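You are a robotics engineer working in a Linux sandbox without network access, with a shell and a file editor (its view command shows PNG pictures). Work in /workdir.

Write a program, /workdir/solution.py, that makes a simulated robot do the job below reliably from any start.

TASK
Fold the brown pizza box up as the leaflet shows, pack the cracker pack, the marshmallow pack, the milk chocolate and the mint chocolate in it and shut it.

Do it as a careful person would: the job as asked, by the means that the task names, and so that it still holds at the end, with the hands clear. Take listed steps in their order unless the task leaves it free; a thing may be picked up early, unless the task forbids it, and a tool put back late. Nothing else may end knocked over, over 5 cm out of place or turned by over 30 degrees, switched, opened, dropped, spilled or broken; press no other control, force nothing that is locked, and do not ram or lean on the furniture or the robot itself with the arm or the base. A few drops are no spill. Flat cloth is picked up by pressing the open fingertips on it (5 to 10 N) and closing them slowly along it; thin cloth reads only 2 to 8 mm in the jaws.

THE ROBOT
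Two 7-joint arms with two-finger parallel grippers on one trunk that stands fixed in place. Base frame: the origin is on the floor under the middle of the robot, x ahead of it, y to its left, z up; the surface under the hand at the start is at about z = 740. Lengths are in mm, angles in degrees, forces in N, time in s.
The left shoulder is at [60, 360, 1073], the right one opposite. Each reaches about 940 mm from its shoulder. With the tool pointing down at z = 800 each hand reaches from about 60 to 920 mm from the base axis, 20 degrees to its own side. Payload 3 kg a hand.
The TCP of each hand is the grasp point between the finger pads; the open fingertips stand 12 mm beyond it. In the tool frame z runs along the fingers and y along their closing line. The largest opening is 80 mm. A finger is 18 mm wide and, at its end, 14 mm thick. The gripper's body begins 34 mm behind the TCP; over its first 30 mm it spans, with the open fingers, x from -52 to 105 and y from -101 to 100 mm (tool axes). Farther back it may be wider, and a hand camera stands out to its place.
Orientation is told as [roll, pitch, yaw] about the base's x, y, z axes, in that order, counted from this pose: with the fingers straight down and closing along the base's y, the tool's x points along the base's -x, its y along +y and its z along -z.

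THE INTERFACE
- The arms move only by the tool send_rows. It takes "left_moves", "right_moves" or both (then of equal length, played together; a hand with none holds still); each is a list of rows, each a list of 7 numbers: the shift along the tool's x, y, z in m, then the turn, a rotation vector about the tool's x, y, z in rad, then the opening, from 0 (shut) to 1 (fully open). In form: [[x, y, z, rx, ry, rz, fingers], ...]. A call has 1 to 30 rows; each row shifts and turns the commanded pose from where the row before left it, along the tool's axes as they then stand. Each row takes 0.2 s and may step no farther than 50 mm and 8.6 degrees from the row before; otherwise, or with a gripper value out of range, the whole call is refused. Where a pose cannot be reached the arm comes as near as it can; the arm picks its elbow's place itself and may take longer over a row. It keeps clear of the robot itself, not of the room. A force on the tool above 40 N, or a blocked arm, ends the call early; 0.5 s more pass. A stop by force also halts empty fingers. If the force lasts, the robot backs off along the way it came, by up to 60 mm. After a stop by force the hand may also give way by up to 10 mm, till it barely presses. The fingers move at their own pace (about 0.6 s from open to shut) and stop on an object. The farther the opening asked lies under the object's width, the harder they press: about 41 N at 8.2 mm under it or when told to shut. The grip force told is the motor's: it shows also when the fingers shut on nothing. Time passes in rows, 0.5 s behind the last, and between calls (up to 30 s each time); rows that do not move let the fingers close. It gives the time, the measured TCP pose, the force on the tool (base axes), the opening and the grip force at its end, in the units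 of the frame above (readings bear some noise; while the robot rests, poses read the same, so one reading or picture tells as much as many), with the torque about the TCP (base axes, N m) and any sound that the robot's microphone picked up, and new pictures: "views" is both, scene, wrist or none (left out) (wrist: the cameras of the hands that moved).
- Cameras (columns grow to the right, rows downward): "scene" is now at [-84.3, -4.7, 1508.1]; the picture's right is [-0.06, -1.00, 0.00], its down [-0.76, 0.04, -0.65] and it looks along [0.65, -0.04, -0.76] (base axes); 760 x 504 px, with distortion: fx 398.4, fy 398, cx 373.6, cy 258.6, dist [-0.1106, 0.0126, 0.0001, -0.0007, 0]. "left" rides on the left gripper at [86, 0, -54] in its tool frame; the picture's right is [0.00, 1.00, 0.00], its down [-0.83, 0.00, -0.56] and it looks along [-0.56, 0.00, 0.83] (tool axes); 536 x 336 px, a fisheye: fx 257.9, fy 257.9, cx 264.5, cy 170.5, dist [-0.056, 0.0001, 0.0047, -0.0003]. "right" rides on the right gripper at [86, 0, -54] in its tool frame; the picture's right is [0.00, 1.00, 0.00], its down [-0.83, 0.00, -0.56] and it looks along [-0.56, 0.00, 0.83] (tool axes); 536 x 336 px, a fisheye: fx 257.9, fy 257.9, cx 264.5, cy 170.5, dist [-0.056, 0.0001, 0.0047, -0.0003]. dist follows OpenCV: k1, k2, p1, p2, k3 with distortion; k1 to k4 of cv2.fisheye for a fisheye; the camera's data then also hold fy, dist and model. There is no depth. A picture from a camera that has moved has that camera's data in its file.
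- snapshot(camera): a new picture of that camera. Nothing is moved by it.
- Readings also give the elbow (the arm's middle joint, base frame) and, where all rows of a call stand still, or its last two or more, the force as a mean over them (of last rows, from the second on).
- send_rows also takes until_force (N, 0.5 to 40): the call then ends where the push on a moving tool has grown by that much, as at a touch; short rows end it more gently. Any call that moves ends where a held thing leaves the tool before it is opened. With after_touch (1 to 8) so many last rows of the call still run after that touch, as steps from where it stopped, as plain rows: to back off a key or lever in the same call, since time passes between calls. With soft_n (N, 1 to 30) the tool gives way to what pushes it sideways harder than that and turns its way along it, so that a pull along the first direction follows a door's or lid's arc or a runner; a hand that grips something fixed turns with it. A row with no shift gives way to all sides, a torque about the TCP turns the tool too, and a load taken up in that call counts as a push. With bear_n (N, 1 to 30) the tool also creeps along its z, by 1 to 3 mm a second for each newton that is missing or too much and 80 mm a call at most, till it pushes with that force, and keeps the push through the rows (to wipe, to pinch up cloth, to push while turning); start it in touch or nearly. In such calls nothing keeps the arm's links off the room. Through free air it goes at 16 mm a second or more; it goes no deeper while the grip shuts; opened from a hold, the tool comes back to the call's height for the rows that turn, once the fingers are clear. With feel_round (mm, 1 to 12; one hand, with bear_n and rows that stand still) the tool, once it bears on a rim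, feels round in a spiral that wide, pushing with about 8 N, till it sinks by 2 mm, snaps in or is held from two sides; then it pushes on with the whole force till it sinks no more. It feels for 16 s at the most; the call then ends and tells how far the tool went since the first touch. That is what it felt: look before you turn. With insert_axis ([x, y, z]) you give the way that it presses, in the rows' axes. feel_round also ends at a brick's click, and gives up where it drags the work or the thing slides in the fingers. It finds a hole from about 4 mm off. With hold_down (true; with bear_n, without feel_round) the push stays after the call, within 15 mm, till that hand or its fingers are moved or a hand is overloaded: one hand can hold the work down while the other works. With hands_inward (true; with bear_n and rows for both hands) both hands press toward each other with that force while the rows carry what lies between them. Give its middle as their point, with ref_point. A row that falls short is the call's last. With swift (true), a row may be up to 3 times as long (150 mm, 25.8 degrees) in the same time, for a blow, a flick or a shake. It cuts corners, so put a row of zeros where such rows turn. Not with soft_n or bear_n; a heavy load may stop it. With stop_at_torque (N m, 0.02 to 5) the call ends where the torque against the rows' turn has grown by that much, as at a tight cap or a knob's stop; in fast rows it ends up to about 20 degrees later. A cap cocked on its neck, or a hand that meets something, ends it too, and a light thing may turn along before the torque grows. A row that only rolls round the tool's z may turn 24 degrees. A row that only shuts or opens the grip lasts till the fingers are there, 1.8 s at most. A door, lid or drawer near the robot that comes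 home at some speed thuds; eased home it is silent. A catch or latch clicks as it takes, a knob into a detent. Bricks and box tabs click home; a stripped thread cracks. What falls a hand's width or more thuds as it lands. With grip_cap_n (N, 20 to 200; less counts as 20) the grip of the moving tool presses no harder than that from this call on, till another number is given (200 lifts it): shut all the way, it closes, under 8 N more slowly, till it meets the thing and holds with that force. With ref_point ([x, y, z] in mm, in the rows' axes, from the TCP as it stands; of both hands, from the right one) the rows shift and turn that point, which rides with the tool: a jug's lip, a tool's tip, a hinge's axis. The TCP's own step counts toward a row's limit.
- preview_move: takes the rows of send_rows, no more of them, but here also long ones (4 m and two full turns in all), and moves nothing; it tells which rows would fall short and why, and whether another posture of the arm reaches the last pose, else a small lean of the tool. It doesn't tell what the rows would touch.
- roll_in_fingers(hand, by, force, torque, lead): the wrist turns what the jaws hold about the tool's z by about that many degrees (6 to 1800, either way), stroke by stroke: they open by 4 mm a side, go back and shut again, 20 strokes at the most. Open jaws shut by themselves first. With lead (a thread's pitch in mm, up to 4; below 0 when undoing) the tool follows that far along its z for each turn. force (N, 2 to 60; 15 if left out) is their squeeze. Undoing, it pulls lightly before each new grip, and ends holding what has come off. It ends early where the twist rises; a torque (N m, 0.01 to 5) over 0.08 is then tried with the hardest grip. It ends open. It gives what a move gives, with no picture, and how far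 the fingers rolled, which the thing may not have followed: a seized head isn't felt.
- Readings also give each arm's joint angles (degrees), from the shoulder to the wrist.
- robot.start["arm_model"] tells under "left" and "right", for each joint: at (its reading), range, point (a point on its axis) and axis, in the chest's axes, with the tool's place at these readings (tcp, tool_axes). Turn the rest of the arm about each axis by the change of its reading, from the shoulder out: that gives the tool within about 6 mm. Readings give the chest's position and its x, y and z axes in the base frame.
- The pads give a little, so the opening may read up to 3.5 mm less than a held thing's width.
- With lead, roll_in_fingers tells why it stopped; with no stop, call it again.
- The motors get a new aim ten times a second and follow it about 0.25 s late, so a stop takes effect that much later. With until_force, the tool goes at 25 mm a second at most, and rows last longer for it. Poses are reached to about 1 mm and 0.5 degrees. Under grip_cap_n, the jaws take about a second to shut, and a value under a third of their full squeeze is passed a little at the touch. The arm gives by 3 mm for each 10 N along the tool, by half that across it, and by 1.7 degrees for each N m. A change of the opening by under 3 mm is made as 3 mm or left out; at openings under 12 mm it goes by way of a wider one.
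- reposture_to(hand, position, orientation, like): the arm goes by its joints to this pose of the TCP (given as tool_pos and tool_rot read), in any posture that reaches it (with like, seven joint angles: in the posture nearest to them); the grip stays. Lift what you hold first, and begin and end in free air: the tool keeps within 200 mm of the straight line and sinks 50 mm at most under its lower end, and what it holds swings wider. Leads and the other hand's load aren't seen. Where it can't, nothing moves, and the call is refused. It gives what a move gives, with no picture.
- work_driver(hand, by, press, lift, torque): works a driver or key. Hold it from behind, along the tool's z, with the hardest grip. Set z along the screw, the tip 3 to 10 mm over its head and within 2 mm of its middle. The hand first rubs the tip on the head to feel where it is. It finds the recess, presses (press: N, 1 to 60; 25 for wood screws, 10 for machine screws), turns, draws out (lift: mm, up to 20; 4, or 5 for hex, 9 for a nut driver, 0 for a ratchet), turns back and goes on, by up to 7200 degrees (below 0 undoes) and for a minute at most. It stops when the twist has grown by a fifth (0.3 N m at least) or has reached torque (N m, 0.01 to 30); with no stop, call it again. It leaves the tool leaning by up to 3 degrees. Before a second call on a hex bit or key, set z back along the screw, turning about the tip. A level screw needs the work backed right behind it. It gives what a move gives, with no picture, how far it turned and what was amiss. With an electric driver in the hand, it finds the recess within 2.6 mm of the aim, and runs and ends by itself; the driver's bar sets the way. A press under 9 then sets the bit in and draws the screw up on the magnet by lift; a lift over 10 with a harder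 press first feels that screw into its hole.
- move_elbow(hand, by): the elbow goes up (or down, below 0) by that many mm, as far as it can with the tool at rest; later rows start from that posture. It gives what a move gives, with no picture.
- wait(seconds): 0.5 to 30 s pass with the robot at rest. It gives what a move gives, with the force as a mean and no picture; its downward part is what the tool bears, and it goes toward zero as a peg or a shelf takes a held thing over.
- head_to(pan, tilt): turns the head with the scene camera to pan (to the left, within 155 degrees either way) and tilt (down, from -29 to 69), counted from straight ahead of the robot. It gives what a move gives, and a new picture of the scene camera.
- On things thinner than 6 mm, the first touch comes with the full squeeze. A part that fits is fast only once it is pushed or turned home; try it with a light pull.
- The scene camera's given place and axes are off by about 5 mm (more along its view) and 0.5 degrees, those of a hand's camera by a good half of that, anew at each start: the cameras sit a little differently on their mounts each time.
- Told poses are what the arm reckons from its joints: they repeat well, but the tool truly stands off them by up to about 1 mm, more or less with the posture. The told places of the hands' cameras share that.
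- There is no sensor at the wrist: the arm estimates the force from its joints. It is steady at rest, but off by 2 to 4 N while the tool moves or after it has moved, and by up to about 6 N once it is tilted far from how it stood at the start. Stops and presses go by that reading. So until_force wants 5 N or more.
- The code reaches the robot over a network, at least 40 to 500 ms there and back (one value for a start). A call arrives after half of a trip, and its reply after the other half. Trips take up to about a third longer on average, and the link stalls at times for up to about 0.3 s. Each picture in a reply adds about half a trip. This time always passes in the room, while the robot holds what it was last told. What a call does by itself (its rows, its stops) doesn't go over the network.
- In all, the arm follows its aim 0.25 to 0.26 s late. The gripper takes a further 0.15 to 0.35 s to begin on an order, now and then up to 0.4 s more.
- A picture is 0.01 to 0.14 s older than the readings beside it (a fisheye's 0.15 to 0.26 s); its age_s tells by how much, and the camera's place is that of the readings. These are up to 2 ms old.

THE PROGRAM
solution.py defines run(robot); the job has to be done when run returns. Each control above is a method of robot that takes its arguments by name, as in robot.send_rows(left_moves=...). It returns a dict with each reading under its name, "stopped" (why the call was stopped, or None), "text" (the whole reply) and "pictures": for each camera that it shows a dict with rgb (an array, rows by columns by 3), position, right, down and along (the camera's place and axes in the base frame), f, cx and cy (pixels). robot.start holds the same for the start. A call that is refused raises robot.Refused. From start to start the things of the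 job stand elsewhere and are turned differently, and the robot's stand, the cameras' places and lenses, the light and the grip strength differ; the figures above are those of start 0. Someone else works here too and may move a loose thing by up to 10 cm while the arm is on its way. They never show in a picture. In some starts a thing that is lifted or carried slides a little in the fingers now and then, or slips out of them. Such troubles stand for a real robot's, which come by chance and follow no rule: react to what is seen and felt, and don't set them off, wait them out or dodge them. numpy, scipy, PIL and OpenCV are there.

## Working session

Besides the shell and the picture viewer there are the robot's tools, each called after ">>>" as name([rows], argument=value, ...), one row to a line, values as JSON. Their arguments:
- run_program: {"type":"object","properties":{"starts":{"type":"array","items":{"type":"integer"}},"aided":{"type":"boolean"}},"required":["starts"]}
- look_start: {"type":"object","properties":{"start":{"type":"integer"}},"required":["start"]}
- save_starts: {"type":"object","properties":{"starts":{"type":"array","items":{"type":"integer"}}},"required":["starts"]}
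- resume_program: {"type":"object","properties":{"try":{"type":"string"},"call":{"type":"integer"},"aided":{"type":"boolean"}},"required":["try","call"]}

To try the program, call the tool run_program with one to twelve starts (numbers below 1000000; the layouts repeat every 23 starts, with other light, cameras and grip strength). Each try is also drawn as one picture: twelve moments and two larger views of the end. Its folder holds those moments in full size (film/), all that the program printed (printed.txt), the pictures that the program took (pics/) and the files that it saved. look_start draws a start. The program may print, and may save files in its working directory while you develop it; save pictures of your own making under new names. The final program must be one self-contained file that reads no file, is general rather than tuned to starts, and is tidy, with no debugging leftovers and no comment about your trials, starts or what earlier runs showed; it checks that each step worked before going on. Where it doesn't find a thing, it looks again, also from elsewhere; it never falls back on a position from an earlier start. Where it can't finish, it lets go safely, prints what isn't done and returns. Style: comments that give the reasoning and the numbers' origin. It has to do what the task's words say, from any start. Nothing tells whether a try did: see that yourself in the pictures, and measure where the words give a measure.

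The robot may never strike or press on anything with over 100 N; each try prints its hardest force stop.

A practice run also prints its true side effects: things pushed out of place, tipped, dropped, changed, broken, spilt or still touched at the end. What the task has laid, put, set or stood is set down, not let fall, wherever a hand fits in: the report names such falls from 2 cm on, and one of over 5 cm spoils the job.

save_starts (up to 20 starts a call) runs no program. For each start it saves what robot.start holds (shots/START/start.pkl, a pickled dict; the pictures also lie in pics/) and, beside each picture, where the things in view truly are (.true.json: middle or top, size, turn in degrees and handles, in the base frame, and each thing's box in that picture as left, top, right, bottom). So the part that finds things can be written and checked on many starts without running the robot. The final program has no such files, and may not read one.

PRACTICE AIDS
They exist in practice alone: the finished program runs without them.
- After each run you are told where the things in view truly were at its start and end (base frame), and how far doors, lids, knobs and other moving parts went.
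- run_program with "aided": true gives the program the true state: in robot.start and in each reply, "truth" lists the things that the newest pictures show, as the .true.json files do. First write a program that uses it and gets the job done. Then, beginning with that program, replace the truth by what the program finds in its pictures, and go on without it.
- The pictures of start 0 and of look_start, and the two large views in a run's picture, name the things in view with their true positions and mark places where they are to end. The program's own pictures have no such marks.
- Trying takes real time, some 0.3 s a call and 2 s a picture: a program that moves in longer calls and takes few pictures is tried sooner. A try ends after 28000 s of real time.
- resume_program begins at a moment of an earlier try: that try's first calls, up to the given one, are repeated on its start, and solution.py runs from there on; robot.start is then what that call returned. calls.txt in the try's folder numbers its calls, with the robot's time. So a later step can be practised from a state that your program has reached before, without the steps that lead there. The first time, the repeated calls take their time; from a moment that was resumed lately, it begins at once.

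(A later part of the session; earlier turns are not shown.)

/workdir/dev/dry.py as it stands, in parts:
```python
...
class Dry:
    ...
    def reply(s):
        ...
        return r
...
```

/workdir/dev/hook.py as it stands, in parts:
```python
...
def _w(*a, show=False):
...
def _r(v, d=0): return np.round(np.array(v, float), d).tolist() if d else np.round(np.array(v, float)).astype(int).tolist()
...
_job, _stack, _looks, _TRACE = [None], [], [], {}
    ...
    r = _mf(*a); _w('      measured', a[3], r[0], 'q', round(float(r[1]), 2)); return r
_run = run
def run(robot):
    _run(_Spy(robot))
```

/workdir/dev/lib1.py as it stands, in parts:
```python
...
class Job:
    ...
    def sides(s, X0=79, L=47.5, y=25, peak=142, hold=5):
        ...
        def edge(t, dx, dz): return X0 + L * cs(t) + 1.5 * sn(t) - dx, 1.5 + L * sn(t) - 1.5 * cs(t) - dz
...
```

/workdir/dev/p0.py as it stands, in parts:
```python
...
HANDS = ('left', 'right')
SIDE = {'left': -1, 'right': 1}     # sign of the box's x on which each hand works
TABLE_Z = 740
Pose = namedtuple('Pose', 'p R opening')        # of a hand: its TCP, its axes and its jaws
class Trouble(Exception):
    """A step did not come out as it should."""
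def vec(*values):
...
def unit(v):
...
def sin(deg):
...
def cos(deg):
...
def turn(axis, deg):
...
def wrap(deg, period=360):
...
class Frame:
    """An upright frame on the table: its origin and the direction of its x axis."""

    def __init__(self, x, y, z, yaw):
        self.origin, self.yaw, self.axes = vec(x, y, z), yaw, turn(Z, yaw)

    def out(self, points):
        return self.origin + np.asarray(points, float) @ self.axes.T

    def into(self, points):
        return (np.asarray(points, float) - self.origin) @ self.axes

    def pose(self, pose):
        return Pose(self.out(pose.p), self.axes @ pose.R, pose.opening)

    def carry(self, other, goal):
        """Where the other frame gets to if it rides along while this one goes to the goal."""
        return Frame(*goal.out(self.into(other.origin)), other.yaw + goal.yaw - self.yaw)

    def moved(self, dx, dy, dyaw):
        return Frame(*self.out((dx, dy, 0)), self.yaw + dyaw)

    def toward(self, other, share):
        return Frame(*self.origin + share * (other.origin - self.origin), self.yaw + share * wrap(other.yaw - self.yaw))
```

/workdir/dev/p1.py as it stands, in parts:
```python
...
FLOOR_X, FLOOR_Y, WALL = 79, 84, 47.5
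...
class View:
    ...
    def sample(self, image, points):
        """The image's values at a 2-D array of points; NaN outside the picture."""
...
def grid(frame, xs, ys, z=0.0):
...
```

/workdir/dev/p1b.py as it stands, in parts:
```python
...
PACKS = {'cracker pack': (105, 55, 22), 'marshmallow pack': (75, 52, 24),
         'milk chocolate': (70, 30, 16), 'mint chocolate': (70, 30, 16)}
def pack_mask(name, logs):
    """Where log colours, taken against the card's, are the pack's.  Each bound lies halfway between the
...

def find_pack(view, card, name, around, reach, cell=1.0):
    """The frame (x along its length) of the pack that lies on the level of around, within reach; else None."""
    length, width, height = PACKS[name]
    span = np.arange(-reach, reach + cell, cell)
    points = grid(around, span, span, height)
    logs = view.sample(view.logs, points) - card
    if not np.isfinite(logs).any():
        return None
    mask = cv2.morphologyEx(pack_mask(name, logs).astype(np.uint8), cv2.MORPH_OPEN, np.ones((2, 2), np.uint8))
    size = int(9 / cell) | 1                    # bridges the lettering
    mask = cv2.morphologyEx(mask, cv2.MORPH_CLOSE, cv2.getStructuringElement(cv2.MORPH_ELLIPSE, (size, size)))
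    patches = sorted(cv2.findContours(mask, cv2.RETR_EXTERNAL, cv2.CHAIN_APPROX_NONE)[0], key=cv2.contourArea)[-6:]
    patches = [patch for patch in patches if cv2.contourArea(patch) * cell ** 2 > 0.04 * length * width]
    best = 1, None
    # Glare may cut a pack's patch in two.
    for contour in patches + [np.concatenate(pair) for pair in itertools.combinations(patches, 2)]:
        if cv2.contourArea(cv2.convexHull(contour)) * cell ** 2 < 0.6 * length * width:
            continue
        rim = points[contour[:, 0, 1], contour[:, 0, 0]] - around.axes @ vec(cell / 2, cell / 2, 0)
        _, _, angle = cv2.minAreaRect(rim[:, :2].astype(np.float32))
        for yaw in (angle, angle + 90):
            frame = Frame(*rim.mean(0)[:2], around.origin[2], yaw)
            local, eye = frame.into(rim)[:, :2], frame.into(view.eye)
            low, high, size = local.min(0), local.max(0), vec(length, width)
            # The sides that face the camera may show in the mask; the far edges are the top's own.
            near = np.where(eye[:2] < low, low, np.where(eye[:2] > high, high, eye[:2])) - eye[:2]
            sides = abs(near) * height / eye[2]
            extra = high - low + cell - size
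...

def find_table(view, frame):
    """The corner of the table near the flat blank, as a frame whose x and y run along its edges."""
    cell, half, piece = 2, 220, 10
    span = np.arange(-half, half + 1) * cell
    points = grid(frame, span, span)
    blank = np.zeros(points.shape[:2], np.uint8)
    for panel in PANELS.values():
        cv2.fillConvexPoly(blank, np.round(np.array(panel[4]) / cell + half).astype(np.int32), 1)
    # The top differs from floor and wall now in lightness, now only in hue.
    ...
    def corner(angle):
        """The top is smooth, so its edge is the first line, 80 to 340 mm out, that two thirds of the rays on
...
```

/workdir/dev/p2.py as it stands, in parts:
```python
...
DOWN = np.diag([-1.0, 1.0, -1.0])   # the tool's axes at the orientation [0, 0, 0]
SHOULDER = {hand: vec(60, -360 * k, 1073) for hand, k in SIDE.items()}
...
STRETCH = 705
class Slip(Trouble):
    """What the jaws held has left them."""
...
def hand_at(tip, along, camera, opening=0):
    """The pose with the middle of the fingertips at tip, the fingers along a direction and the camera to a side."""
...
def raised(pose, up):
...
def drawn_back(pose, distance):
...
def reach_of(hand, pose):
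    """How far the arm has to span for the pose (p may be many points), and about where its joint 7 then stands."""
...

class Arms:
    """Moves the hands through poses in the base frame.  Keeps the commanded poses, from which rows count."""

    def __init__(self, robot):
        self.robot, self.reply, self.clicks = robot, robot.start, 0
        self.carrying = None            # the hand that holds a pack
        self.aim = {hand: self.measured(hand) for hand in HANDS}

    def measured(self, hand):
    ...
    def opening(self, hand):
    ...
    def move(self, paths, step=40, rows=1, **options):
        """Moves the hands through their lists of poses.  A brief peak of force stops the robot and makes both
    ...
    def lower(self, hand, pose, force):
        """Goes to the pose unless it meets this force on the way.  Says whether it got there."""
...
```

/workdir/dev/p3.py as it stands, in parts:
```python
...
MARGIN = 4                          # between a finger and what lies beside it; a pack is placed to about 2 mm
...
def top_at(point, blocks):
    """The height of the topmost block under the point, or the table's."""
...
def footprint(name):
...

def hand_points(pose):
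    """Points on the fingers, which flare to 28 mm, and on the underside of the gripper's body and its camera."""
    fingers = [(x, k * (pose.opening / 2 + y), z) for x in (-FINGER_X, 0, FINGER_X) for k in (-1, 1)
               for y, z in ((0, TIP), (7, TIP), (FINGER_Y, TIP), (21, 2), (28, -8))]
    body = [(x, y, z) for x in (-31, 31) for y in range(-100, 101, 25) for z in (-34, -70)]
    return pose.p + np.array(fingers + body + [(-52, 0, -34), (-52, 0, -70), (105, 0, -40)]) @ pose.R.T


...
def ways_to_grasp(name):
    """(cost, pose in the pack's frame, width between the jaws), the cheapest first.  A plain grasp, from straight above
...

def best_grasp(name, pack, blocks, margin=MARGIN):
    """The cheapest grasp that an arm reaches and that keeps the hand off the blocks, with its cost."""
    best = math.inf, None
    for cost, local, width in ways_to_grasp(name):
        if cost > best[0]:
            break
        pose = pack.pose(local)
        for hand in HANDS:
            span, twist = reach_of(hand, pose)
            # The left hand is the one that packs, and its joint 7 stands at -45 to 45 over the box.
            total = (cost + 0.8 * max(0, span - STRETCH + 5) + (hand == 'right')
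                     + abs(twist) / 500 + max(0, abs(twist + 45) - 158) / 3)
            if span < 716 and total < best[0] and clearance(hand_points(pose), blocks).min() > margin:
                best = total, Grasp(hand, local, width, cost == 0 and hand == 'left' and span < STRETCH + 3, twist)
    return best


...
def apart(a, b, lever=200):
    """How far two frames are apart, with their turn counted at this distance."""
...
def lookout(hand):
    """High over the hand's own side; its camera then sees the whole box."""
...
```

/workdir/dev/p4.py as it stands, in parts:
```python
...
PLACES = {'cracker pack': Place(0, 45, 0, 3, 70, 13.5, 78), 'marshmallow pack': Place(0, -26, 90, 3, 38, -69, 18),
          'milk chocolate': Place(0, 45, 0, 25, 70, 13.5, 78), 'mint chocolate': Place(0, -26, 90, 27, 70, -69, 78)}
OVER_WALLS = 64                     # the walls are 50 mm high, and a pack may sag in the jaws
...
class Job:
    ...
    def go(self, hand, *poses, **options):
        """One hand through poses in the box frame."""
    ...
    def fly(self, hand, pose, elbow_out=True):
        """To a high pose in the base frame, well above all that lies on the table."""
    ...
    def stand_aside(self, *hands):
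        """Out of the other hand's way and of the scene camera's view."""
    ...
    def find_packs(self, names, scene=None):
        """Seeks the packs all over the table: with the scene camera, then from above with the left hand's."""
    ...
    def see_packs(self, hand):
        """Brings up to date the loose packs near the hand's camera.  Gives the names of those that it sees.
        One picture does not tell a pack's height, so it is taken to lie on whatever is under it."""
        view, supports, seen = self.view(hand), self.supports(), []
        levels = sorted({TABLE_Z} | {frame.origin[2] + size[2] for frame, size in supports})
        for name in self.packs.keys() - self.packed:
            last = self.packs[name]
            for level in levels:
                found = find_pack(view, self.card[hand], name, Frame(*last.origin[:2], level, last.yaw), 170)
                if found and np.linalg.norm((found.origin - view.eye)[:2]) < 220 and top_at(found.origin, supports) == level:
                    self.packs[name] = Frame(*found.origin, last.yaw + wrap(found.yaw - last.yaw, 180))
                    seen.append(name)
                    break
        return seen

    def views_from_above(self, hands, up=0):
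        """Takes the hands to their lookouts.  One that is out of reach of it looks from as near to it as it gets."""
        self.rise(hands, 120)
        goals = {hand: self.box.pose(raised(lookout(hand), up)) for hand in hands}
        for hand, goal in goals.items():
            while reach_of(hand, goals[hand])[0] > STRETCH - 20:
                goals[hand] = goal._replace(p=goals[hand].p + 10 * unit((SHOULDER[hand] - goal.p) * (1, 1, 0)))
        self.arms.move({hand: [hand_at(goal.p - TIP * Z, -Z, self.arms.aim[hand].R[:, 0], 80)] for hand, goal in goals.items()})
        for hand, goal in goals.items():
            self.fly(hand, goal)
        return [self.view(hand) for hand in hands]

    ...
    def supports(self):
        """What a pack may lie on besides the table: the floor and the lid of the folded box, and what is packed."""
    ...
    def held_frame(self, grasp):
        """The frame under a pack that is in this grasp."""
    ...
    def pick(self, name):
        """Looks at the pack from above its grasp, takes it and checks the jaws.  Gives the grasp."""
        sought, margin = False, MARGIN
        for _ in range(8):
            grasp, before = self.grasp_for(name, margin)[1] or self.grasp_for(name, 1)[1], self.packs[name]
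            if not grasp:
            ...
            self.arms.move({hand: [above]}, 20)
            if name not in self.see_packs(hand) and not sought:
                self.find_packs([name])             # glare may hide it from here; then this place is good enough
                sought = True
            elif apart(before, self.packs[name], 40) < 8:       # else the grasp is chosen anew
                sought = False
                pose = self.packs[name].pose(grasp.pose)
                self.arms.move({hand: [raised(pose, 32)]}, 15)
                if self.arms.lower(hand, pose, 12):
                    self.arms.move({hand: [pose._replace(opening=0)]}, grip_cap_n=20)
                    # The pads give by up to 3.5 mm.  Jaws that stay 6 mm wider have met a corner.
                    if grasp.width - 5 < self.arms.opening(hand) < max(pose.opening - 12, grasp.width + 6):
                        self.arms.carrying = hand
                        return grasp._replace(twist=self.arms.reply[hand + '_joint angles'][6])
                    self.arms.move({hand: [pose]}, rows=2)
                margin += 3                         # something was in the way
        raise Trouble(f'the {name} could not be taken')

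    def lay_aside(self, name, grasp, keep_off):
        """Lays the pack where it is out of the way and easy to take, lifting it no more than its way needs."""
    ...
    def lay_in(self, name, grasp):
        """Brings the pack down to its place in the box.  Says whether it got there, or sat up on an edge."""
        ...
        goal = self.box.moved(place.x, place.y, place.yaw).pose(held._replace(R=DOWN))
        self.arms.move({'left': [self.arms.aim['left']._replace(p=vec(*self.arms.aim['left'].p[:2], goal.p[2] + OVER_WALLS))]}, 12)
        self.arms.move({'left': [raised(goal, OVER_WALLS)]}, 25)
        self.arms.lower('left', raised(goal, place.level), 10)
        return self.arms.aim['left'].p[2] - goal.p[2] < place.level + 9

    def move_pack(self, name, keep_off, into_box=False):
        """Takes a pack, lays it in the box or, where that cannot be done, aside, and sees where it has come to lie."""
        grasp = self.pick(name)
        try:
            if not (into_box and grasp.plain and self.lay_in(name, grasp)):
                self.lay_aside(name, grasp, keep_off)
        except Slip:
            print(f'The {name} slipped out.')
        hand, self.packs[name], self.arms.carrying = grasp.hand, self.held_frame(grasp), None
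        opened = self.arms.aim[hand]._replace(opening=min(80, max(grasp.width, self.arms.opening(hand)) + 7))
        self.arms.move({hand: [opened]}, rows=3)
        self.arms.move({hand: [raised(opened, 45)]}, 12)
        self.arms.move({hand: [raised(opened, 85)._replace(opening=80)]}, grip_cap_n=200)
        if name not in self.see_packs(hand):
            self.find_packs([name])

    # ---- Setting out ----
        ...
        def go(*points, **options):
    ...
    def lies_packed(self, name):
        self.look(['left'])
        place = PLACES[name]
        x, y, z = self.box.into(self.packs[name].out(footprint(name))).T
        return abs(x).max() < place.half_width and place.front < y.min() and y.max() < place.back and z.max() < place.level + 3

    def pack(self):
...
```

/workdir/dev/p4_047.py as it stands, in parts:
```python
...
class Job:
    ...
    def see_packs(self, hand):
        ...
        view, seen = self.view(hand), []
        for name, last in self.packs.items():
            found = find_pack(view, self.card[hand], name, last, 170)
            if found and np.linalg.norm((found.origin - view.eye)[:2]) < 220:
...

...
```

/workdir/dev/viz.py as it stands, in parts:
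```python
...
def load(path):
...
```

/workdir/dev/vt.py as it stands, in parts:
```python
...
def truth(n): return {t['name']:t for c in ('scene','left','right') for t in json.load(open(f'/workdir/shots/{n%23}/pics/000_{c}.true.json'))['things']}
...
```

View /tmp/a.png

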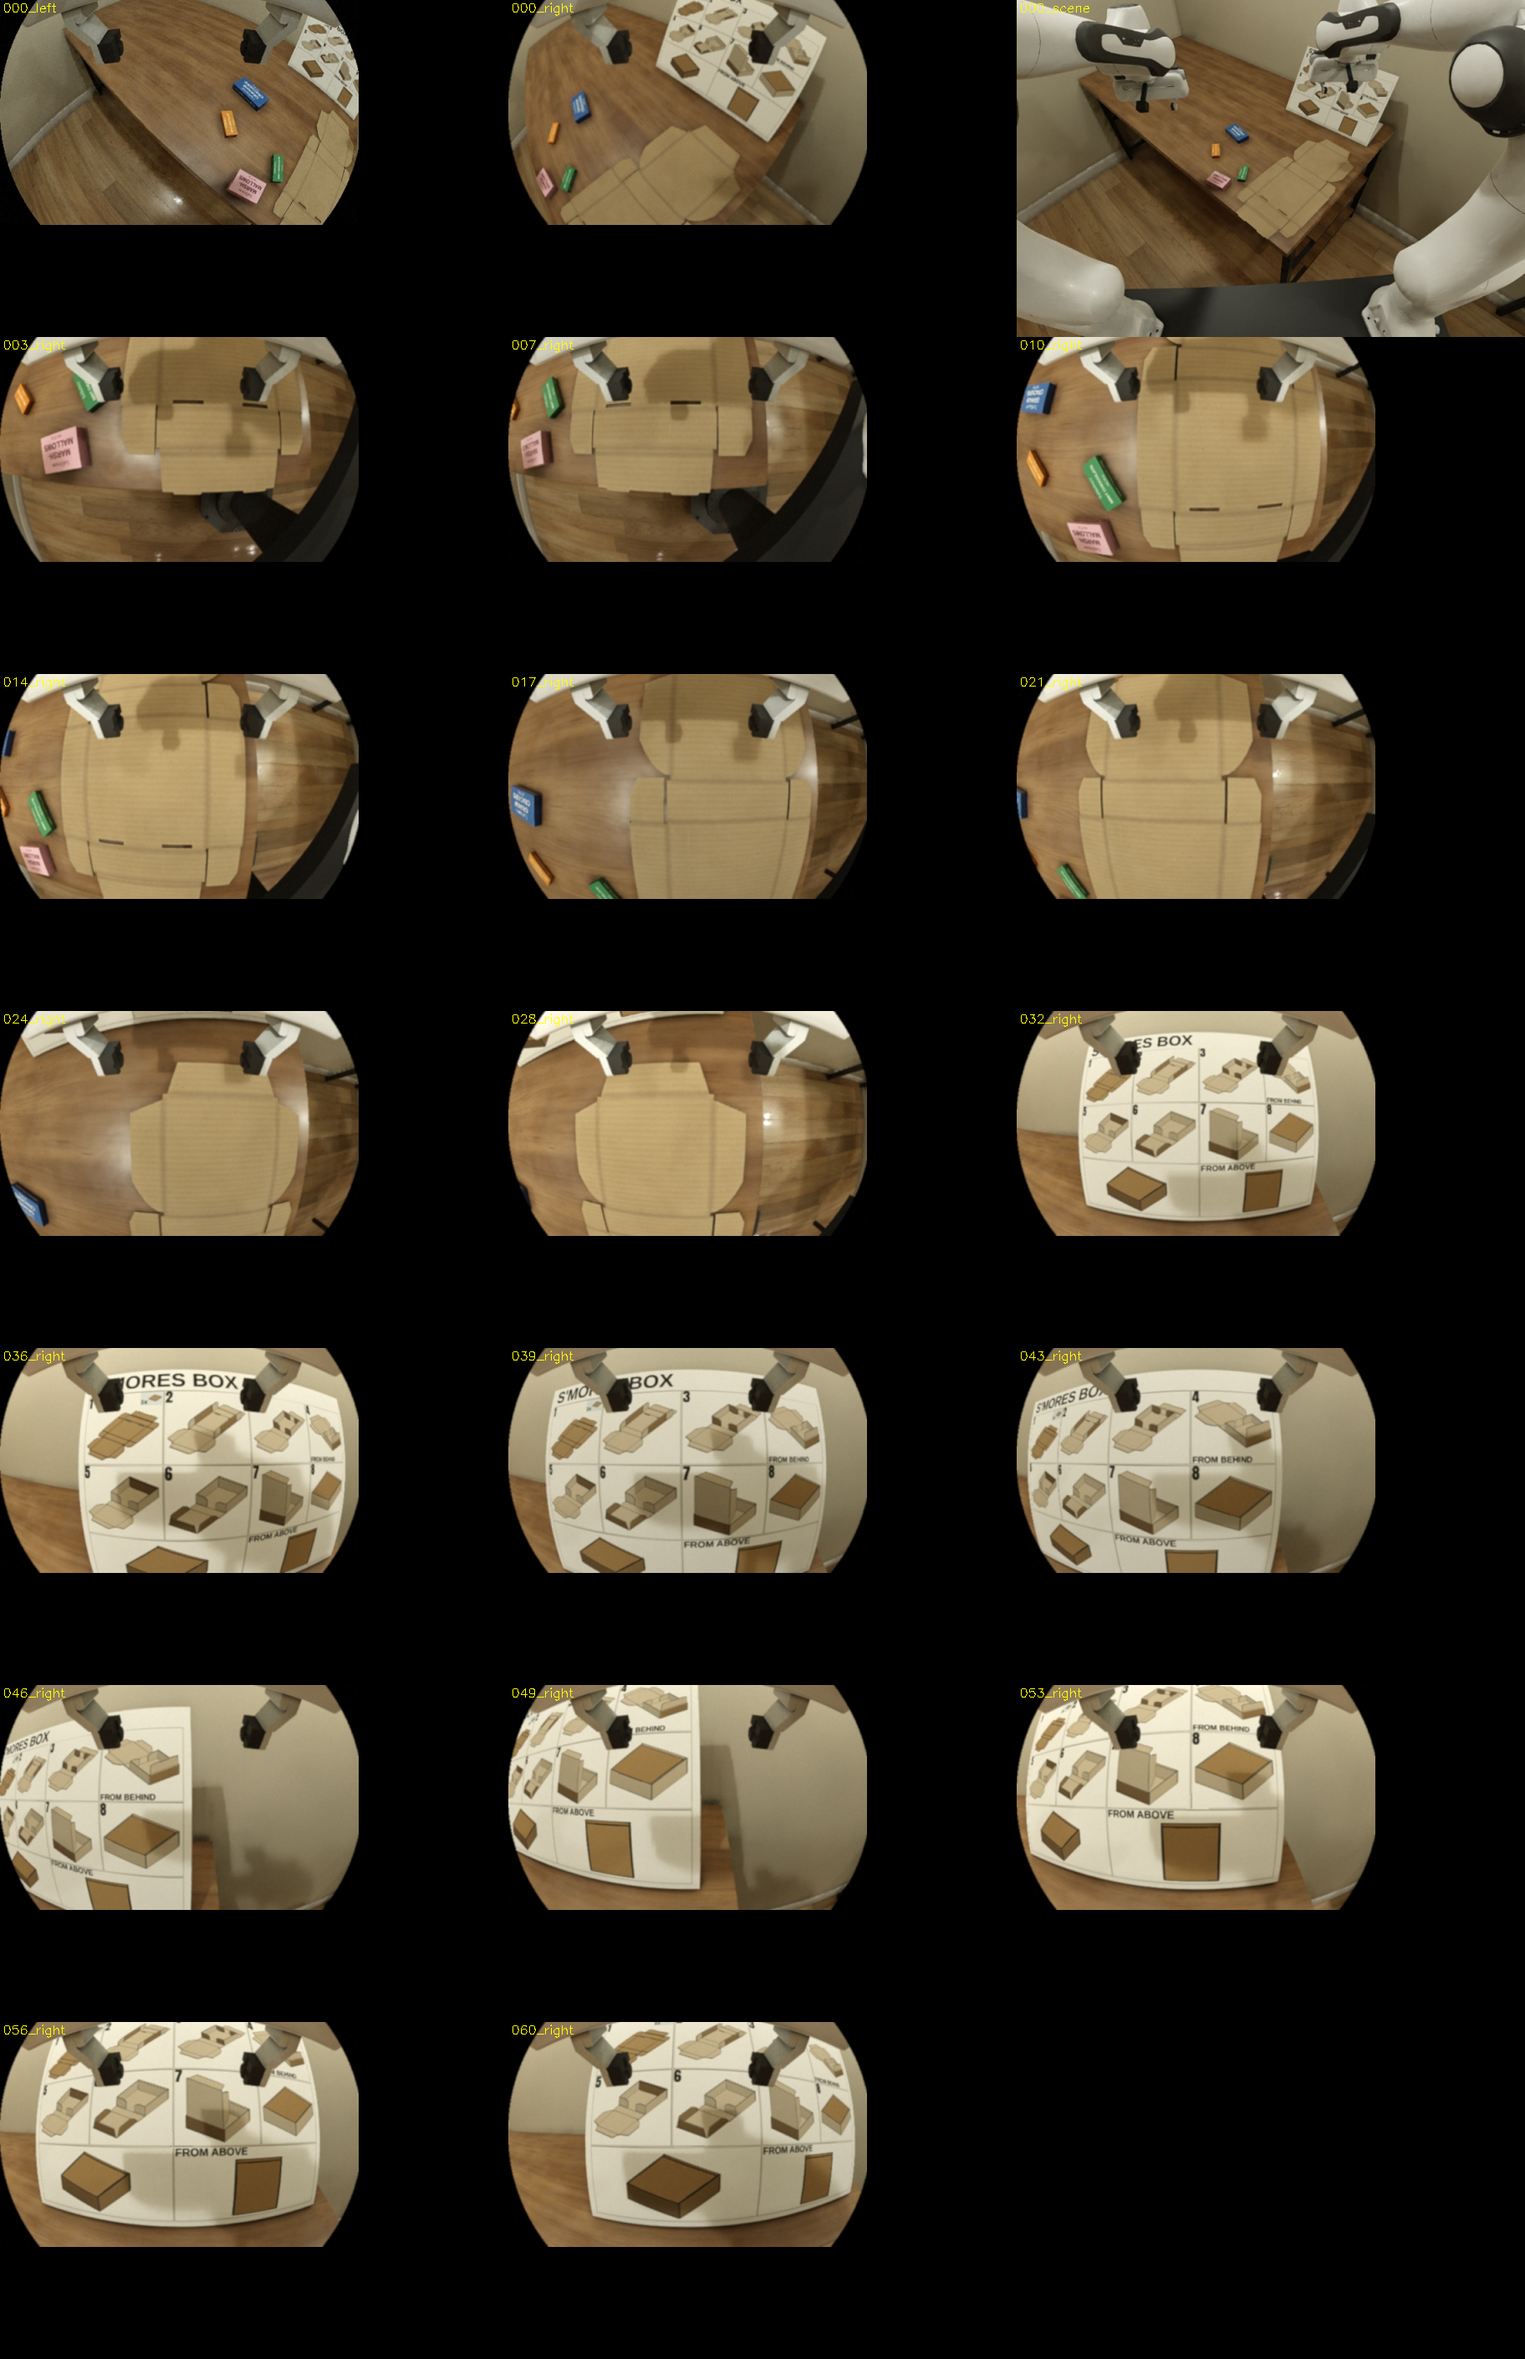

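```bash
cd /workdir && for f in p0 p1b p3 p4; do cp dev/$f.py dev/${f}_061.py; done && cat > dev/ed.py <<'EOF'
def sub(path, old, new):
    path = '/workdir/dev/' + path
    s = open(path).read()
    assert s.count(old) == 1, (path, old, s.count(old))
    open(path, 'w').write(s.replace(old, new))
EOF
cd dev && python3 - <<'EOF'
from ed import sub
# ---- frames
sub('p0.py', '''    """An upright frame on the table: its origin and the direction of its x axis."""

    def __init__(self, x, y, z, yaw):
        self.origin, self.yaw, self.axes = vec(x, y, z), yaw, turn(Z, yaw)
''', '''    """A frame on the table: its origin and the direction of its x axis.  Only that of a fallen pack is then tilted,
    about a level axis."""

    def __init__(self, x, y, z, yaw, tilt=0, about=X):
        self.origin, self.yaw, self.tilt, self.about = vec(x, y, z), yaw, tilt, about
        self.axes = turn(about, tilt) @ turn(Z, yaw)
''')
# ---- vision
sub('p1b.py', '''def find_pack(view, card, name, around, reach, cell=1.0):
    """The frame (x along its length) of the pack that lies on the level of around, within reach; else None."""
    length, width, height = PACKS[name]
    span = np.arange(-reach, reach + cell, cell)
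    points = grid(around, span, span, height)
    logs = view.sample(view.logs, points) - card
    if not np.isfinite(logs).any():
        return None
    mask = cv2.morphologyEx(pack_mask(name, logs).astype(np.uint8), cv2.MORPH_OPEN, np.ones((2, 2), np.uint8))
    size = int(9 / cell) | 1                    # bridges the lettering
    mask = cv2.morphologyEx(mask, cv2.MORPH_CLOSE, cv2.getStructuringElement(cv2.MORPH_ELLIPSE, (size, size)))
    patches = sorted(cv2.findContours(mask, cv2.RETR_EXTERNAL, cv2.CHAIN_APPROX_NONE)[0], key=cv2.contourArea)[-6:]
    patches = [patch for patch in patches if cv2.contourArea(patch) * cell ** 2 > 0.04 * length * width]
    best = 1, None
    # Glare may cut a pack's patch in two.
    for contour in patches + [np.concatenate(pair) for pair in itertools.combinations(patches, 2)]:
        if cv2.contourArea(cv2.convexHull(contour)) * cell ** 2 < 0.6 * length * width:
            continue
        rim = points[contour[:, 0, 1], contour[:, 0, 0]] - around.axes @ vec(cell / 2, cell / 2, 0)
        _, _, angle''', '''def pack_patches(view, card, name, around, reach, cell=1.0):
    """The rims of the largest patches in the pack's colour, at the height of its top if it lies on the level of around."""
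    length, width, height = PACKS[name]
    span = np.arange(-reach, reach + cell, cell)
    points = grid(around, span, span, height)
    logs = view.sample(view.logs, points) - card
    if not np.isfinite(logs).any():
        return []
    mask = cv2.morphologyEx(pack_mask(name, logs).astype(np.uint8), cv2.MORPH_OPEN, np.ones((2, 2), np.uint8))
    size = int(9 / cell) | 1                    # bridges the lettering
    mask = cv2.morphologyEx(mask, cv2.MORPH_CLOSE, cv2.getStructuringElement(cv2.MORPH_ELLIPSE, (size, size)))
    patches = sorted(cv2.findContours(mask, cv2.RETR_EXTERNAL, cv2.CHAIN_APPROX_NONE)[0], key=cv2.contourArea)[-6:]
    return [points[patch[:, 0, 1], patch[:, 0, 0]] - around.axes @ vec(cell / 2, cell / 2, 0)
            for patch in patches if cv2.contourArea(patch) * cell ** 2 > 0.04 * length * width]


def find_pack(view, card, name, around, reach, cell=1.0):
    """The frame (x along its length) of the pack that lies flat on the level of around, within reach; else None."""
    length, width, height = PACKS[name]
    patches, best = pack_patches(view, card, name, around, reach, cell), (1, None)
    # Glare may cut a pack's patch in two.
    for rim in patches + [np.concatenate(pair) for pair in itertools.combinations(patches, 2)]:
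        if ConvexHull(rim[:, :2]).volume < 0.6 * length * width:
            continue
        _, _, angle''')
sub('p1b.py', '''def find_table(view, frame):''', '''def fit_pack(views, card, name, around):
    """The frame of a pack that may lie any way up, from views all round it; None if they do not show it.  Each plane
    through a camera that grazes the pack's patch has to touch the pack, unless something hides that part of it."""
    half, bearings, normals, offsets = vec(*PACKS[name]) / 2, np.arange(0, 360, 15), [], []
    ways = np.stack([cos(bearings), sin(bearings), 0 * bearings], -1)
    for view in views:
        for rim in pack_patches(view, card, name, around, 170)[-1:]:
            normals.append(unit(np.cross(rim[(rim @ ways.T).argmax(0)] - view.eye, np.cross(Z, ways))))
            offsets.append(normals[-1] @ (view.eye - around.origin))
    if len(normals) < 3:
        return None
    normals, offsets = np.concatenate(normals), np.concatenate(offsets)

    def overshoot(p):
        over = normals @ p[:3] + abs(normals @ Rotation.from_rotvec(p[3:]).as_matrix()) @ half - offsets
        return np.where(over > 0, 3 * np.arctan(over / 3), over)

    middle = np.linalg.lstsq(normals, offsets - half.mean(), rcond=None)[0]
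    fit = min((least_squares(overshoot, [*middle, *start], loss='soft_l1', f_scale=2, max_nfev=25)
               for start in Rotation.random(40, random_state=0).as_rotvec()), key=lambda fit: fit.cost)
    if np.mean(abs(fit.fun) < 2) < 0.5:
        return None
    along, _, up = Rotation.from_rotvec(fit.x[3:]).as_matrix().T
    up = up * np.sign(up[2])                    # a pack is the same either side up
    tilt, about = math.degrees(math.acos(up[2])), unit(np.cross(Z, up) + 1e-9 * X)
    x, y, _ = turn(about, -tilt) @ along
    return Frame(*around.origin + fit.x[:3] - half[2] * up, math.degrees(math.atan2(y, x)), tilt, about)


def find_table(view, frame):''')
# ---- planning
sub('p3.py', '''def hand_points(pose):''', '''def corners(name):
    return np.array(list(itertools.product((-0.5, 0.5), (-0.5, 0.5), (0, 1)))) * PACKS[name]


def hand_points(pose):''')
sub('p3.py', '''def best_grasp(name, pack, blocks, margin=MARGIN):
    """The cheapest grasp that an arm reaches and that keeps the hand off the blocks, with its cost."""
    best = math.inf, None
    for cost, local, width in ways_to_grasp(name):
        if cost > best[0]:
            break
        pose = pack.pose(local)
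        for hand in HANDS:''', '''def ways_to_grasp_tilted(name, pack):
    """The same for a pack that leans or stands on edge.  The jaws close along any of its edges that is about level, at
    its middle or a quarter off it, so that the palm, 34 mm behind the TCP, stays clear of it."""
    size, up, ways = vec(*PACKS[name]), Z @ pack.axes, []
    for jaws, lean, off in itertools.product((X, Y, Z, -X, -Y, -Z), (0, 15, -15), itertools.product((0, 0.25, -0.25), repeat=3)):
        width, slope = abs(jaws) @ size, abs(jaws @ up)
        if width > 75 or slope > sin(30) or jaws @ off:
            continue
        along, point = turn(jaws, lean) @ unit(jaws * (jaws @ up) - up), size * (Z / 2 + off)
        if ((point - corners(name)) @ along).max() < 30:
            cost = 1 + abs(lean) / 12 + 3 * np.abs(off).sum() + 10 * slope + max(0, width - 60) / 2.5
            ways.append((cost, Pose(point, np.array([np.cross(jaws, along), jaws, along]).T, min(80, width + 22)), width))
    return sorted(ways, key=lambda way: way[0])


def best_grasp(name, pack, blocks, margin=MARGIN):
    """The cheapest grasp that an arm reaches and that keeps the hand off the table and the blocks, with its cost."""
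    best = math.inf, None
    for cost, local, width in ways_to_grasp_tilted(name, pack) if pack.tilt else ways_to_grasp(name):
        if cost > best[0]:
            break
        pose = pack.pose(local)
        if pack.tilt and hand_points(pose)[:, 2].min() < TABLE_Z + 6:
            continue
        for hand in HANDS:''')
sub('p2.py', '''class Arms:''', '''def within_reach(hand, pose):
    """The pose, brought as much nearer to the shoulder as the arm needs."""
    while reach_of(hand, pose)[0] > STRETCH - 20:
        pose = pose._replace(p=pose.p + 10 * unit((SHOULDER[hand] - pose.p) * (1, 1, 0)))
    return pose


class Arms:''')
# ---- job
sub('p4.py', '''        goals = {hand: self.box.pose(raised(lookout(hand), up)) for hand in hands}
        for hand, goal in goals.items():
            while reach_of(hand, goals[hand])[0] > STRETCH - 20:
                goals[hand] = goal._replace(p=goals[hand].p + 10 * unit((SHOULDER[hand] - goal.p) * (1, 1, 0)))
''', '''        goals = {hand: within_reach(hand, self.box.pose(raised(lookout(hand), up))) for hand in hands}
''')
sub('p4.py', '''        for name in self.packs.keys() - self.packed:
            last = self.packs[name]
            for level in levels:''', '''        for name, last in self.packs.items():
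            for level in [] if name in self.packed or last.tilt else levels:''')
sub('p4.py', '''    def views_from_above(self, hands, up=0):''', '''    def look_round(self, name):
        """Finds a pack that may have fallen askew, from four sides.  If it is not there, seeks it all over the table."""
        around = Frame(*self.packs[name].origin[:2], TABLE_Z, 0)
        hand = min(HANDS, key=lambda hand: np.linalg.norm(SHOULDER[hand] - around.origin))
        self.stand_aside(*set(HANDS) - {hand})
        views = []
        for twist in (75, -5, -85, -165):           # most of joint 7's range
            side = turn(Z, -SIDE[hand] * twist) @ unit((SHOULDER[hand] - around.origin) * (1, 1, 0))
            pose = within_reach(hand, hand_at(around.origin + 25 * side + 140 * Z, -Z, side, 80))
            if views:
                self.arms.move({hand: [pose]})
            else:
                self.fly(hand, pose, elbow_out=False)
            views.append(self.view(hand))
        found = fit_pack(views, self.card[hand], name, around)
        if not found:
            self.find_packs([name])
        elif found.tilt > 10:
            self.packs[name] = found
        else:
            self.packs[name] = Frame(*found.origin[:2], top_at(found.origin, self.supports()), found.yaw)

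    def views_from_above(self, hands, up=0):''')
sub('p4.py', '''            if name not in self.see_packs(hand) and not sought:
                self.find_packs([name])             # glare may hide it from here; then this place is good enough
                sought = True
            elif apart(before, self.packs[name], 40) < 8:       # else the grasp is chosen anew
                sought = False
                pose = self.packs[name].pose(grasp.pose)
                self.arms.move({hand: [raised(pose, 32)]}, 15)
                if self.arms.lower(hand, pose, 12):
                    self.arms.move({hand: [pose._replace(opening=0)]}, grip_cap_n=20)
                    # The pads give by up to 3.5 mm.  Jaws that stay 6 mm wider have met a corner.
                    if grasp.width - 5 < self.arms.opening(hand) < max(pose.opening - 12, grasp.width + 6):
                        self.arms.carrying = hand
                        return grasp._replace(twist=self.arms.reply[hand + '_joint angles'][6])
                    self.arms.move({hand: [pose]}, rows=2)
                margin += 3                         # something was in the way
        raise Trouble(f'the {name} could not be taken')
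''', '''            if name in self.see_packs(hand) or sought or before.tilt:   # glare may hide it from here
                if apart(before, self.packs[name], 40) > 8:
                    continue                        # the grasp is chosen anew
                if self.take(name, grasp):
                    grasp = self.tip_level(name, grasp) if before.tilt else grasp
                    return grasp._replace(twist=self.arms.reply[hand + '_joint angles'][6])
                margin += 3                         # something was in the way
            self.look_round(name)
            sought = True
        raise Trouble(f'the {name} could not be taken')

    def take(self, name, grasp):
        """Comes down over the pack and shuts the jaws gently.  Says whether they hold it."""
        hand, pack = grasp.hand, self.packs[name]
        pose = pack.pose(grasp.pose)
        self.arms.move({hand: [drawn_back(pose, 60) if pack.tilt else raised(pose, 32)]}, 15)
        if self.arms.lower(hand, pose, 12):
            self.arms.move({hand: [pose._replace(opening=0)]}, grip_cap_n=20)
            # The pads give by up to 3.5 mm.  Jaws that stay 6 mm wider have met a corner.
            if grasp.width - 5 < self.arms.opening(hand) < max(pose.opening - 12, grasp.width + 6):
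                self.arms.carrying = hand
                return True
            self.arms.move({hand: [pose]}, rows=2)
        return False

    def tip_level(self, name, grasp):
        """Lifts a tilted pack and tips it toward level.  The hand has room for 35 degrees; a pack on edge falls flat
        from 28.  Gives the grasp as told in the frame in which the pack will lie once it is let go."""
        pack, held = self.packs[name], self.arms.aim[grasp.hand]
        Q = turn(pack.about, -min(pack.tilt, 35))
        tipped = Pose(held.p, Q @ held.R, grasp.pose.opening)
        points = held.p + (pack.out(corners(name)) - held.p) @ Q.T
        flat = Frame(*points.mean(0)[:2], min(points[:, 2].min(), hand_points(tipped)[:, 2].min() - 4), pack.yaw)
        self.arms.move({grasp.hand: [raised(pose, OVER_WALLS)._replace(opening=0) for pose in (held, tipped)]}, 12)
        return grasp._replace(pose=Pose(flat.into(tipped.p), flat.axes.T @ tipped.R, tipped.opening))
''')
sub('p4.py', '''        self.arms.move({'left': [self.arms.aim['left']._replace(p=vec(*self.arms.aim['left'].p[:2], goal.p[2] + OVER_WALLS))]}, 12)
        self.arms.move({'left': [raised(goal, OVER_WALLS)]}, 25)
''', '''        self.arms.move({'left': [self.arms.aim['left']._replace(p=vec(*self.arms.aim['left'].p[:2], goal.p[2] + OVER_WALLS))]}, 12)
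        # It comes in squarely over the side wall, not over the ears and the wings, which a falling pack would bend.
        beside = max(min(self.box.into(self.packs[name].origin)[0], 0), -2 * FLOOR_X) * self.box.axes[:, 0]
        self.arms.move({'left': [raised(goal._replace(p=goal.p + shift), OVER_WALLS) for shift in (beside, 0)]}, 25)
''')
sub('p4.py', '''        grasp = self.pick(name)
        try:
            if not (into_box and grasp.plain and self.lay_in(name, grasp)):
                self.lay_aside(name, grasp, keep_off)
        except Slip:
            print(f'The {name} slipped out.')
        hand, self.packs[name], self.arms.carrying = grasp.hand, self.held_frame(grasp), None
        opened = self.arms.aim[hand]._replace(opening=min(80, max(grasp.width, self.arms.opening(hand)) + 7))
        self.arms.move({hand: [opened]}, rows=3)
        self.arms.move({hand: [raised(opened, 45)]}, 12)
        self.arms.move({hand: [raised(opened, 85)._replace(opening=80)]}, grip_cap_n=200)
        if name not in self.see_packs(hand):
            self.find_packs([name])
''', '''        grasp, slipped = self.pick(name), False
        try:
            if self.packs[name].tilt:
                grasp = self.tip_level(name, grasp)
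            if not (into_box and grasp.plain and self.lay_in(name, grasp)):
                self.lay_aside(name, grasp, keep_off)
        except Slip:
            print(f'The {name} slipped out.')
            slipped = True
        hand, self.packs[name], self.arms.carrying = grasp.hand, self.held_frame(grasp), None
        opened = self.arms.aim[hand]._replace(opening=min(80, max(grasp.width, self.arms.opening(hand)) + 7))
        self.arms.move({hand: [opened]}, rows=3)
        self.arms.move({hand: [drawn_back(opened, 45)]}, 12)
        self.arms.move({hand: [raised(self.arms.aim[hand], 40)._replace(opening=80)]}, grip_cap_n=200)
        if slipped or name not in self.see_packs(hand):
            self.look_round(name)
''')
sub('p4.py', '''                    grasp = self.tip_level(name, grasp) if before.tilt else grasp
''', '')
sub('p4.py', '''        x, y, z = self.box.into(self.packs[name].out(footprint(name))).T
        return abs(x).max() < place.half_width and place.front < y.min() and y.max() < place.back and z.max() < place.level + 3
''', '''        x, y, z = self.box.into(self.packs[name].out(corners(name))).T
        return (abs(x).max() < place.half_width and place.front < y.min() and y.max() < place.back
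                and z.max() < place.level + PACKS[name][2] + 3)
''')
EOF
cat > x5.py <<'EOF'
# practice: each pack is dropped on its way into the box, near or over the wall
_lay, _dropped, _rounds = Job.lay_in, [], []
def _drop(self, name, grasp):
    if _dropped.count(name) >= 2 or self.box.into(self.packs[name].origin)[0] > -FLOOR_X: return _lay(self, name, grasp)
    rng = np.random.default_rng(int(abs(self.robot.start['left_tool_pos'][0] * 10)) + len(_dropped))
    place, held = PLACES[name], grasp.pose._replace(opening=0)
    x = -79 + rng.uniform(-1.1, 1.1) * PACKS[name][int(place.yaw == 90)] / 2
    _dropped.append(name)
    at = raised(self.box.moved(x, place.y, place.yaw).pose(held._replace(R=DOWN)), OVER_WALLS)
    self.arms.move({'left': [self.arms.aim['left']._replace(p=vec(*self.arms.aim['left'].p[:2], at.p[2]))]}, 12)
    self.arms.move({'left': [at]}, 25)
    self.arms.carrying = None
    print('DROP', name[:4], round(x), end='; ')
    _w('   !! DROP', name, round(x))
    self.arms.move({'left': [at._replace(opening=min(80, grasp.width + 12))]}, rows=4)
    raise Slip('practice')
Job.lay_in = _drop
EOF
python3 - <<'EOF'
from ed import sub
sub('hook.py', '''_run = run
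''', '''_fp, _fits = fit_pack, []
def fit_pack(views, card, name, around):
    f = _fp(views, card, name, around); j = _job[0]; t = j.robot.truth.get(name)
    c = f and f.out((0, 0, PACKS[name][2] / 2))
    _w('      FIT', name, f and (_r(j.box.into(c)), 'yaw', round(wrap(f.yaw - j.box.yaw, 180)), 'tilt', round(f.tilt)), 'true', t and (_r(j.box.into(vec(*t['centre']))), round(wrap(t['yaw'] - j.box.yaw, 180)), t['tilt']))
    _fits.append(dict(name=name, card=card, around=around.origin, truth=t, mounts=dict(j.mounts), box=(*j.box.origin, j.box.yaw), packs={k: (*p.origin, p.yaw) for k, p in j.packs.items()}, packed=set(j.packed), pics=[(v.name, v.picture) for v in views]))
    _pk.dump(_fits, open('fits.pkl', 'wb'))
    return f
_run = run
''')
EOF
cd .. && dev/mk.sh hook.py x5.py && python3 dev/dryjob.py 0 5 2>&1 | tail -3 | cut -c1-200 && cat > /tmp/t.py <<'EOF'
import sys, time, glob, pickle; sys.path.insert(0,'/workdir')
src=''.join(open(f'/workdir/dev/{p}.py').read() for p in 'p0 p1 p1b p2 p3 p4'.split()); exec(src)
# offline check of fit_pack on the calibration views (flat packs, four views) and of tilted grasps
L=pickle.load(open('/workdir/runs/061_start102/looks.pkl','rb'))
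l=[x for x in L if x['step'][0]=='pack'][0]
box=Frame(*l['box'])
for name,x,z,yaw,tilt,about in (('marshmallow pack',-81,26,90,90,-Y),('marshmallow pack',-77,29,90,90,Y),('cracker pack',-100,36,0,45,-Y),('cracker pack',-58,38,0,45,Y),('cracker pack',-82,52,0,90,-Y),('milk chocolate',-90,33,0,65,-Y),('mint chocolate',-81,15,90,90,-Y)):
    f=Frame(*box.out((x,45 if yaw==0 else -26,z)),box.yaw+yaw,tilt,box.axes@about)
    t=time.time(); c,g=None,None
    for m in (4,1):
        c,g=best_grasp(name,f,(walls_around if x>-79 else standing_box)(box),m)
        if g: break
    print(name,x,tilt,'margin',m,round(c,1),g and (g.hand,g.width,np.round(box.into(f.pose(g.pose).p)),np.round(f.pose(g.pose).R[:,2]@box.axes,2)),round(time.time()-t,2))
EOF
python3 /tmp/t.py
```

```text
1995 ../solution.py
0 t722 mar/l0>(604,174) min/l0>(692,238) cra/l1>(812,222) [turn_ears g15 e0 23l4] [turn_ears g15 e0 17r4] [clamp g157 e0 2l6] [raise_back g73 e0 2l6] [>lower_lid g172 e0 2l6] [lower_lid g73 e4 0l6]
5 t749 mar/l0>(764,110) cra/r5>(620,174) min/l2>(724,230) mil/l3>(652,78) [turn_ears g15 e0 39l4] [turn_ears g15 e0 18r4] [lower_lid g73 e0 0l6] [tuck_flap g95 e280 0l6]Traceback (most recent call last):
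  File "/tmp/t.py", line 5, in <module>
    l=[x for x in L if x['step'][0]=='pack'][0]
                       ~~~~~~~~~^^^
IndexError: list index out of range
```

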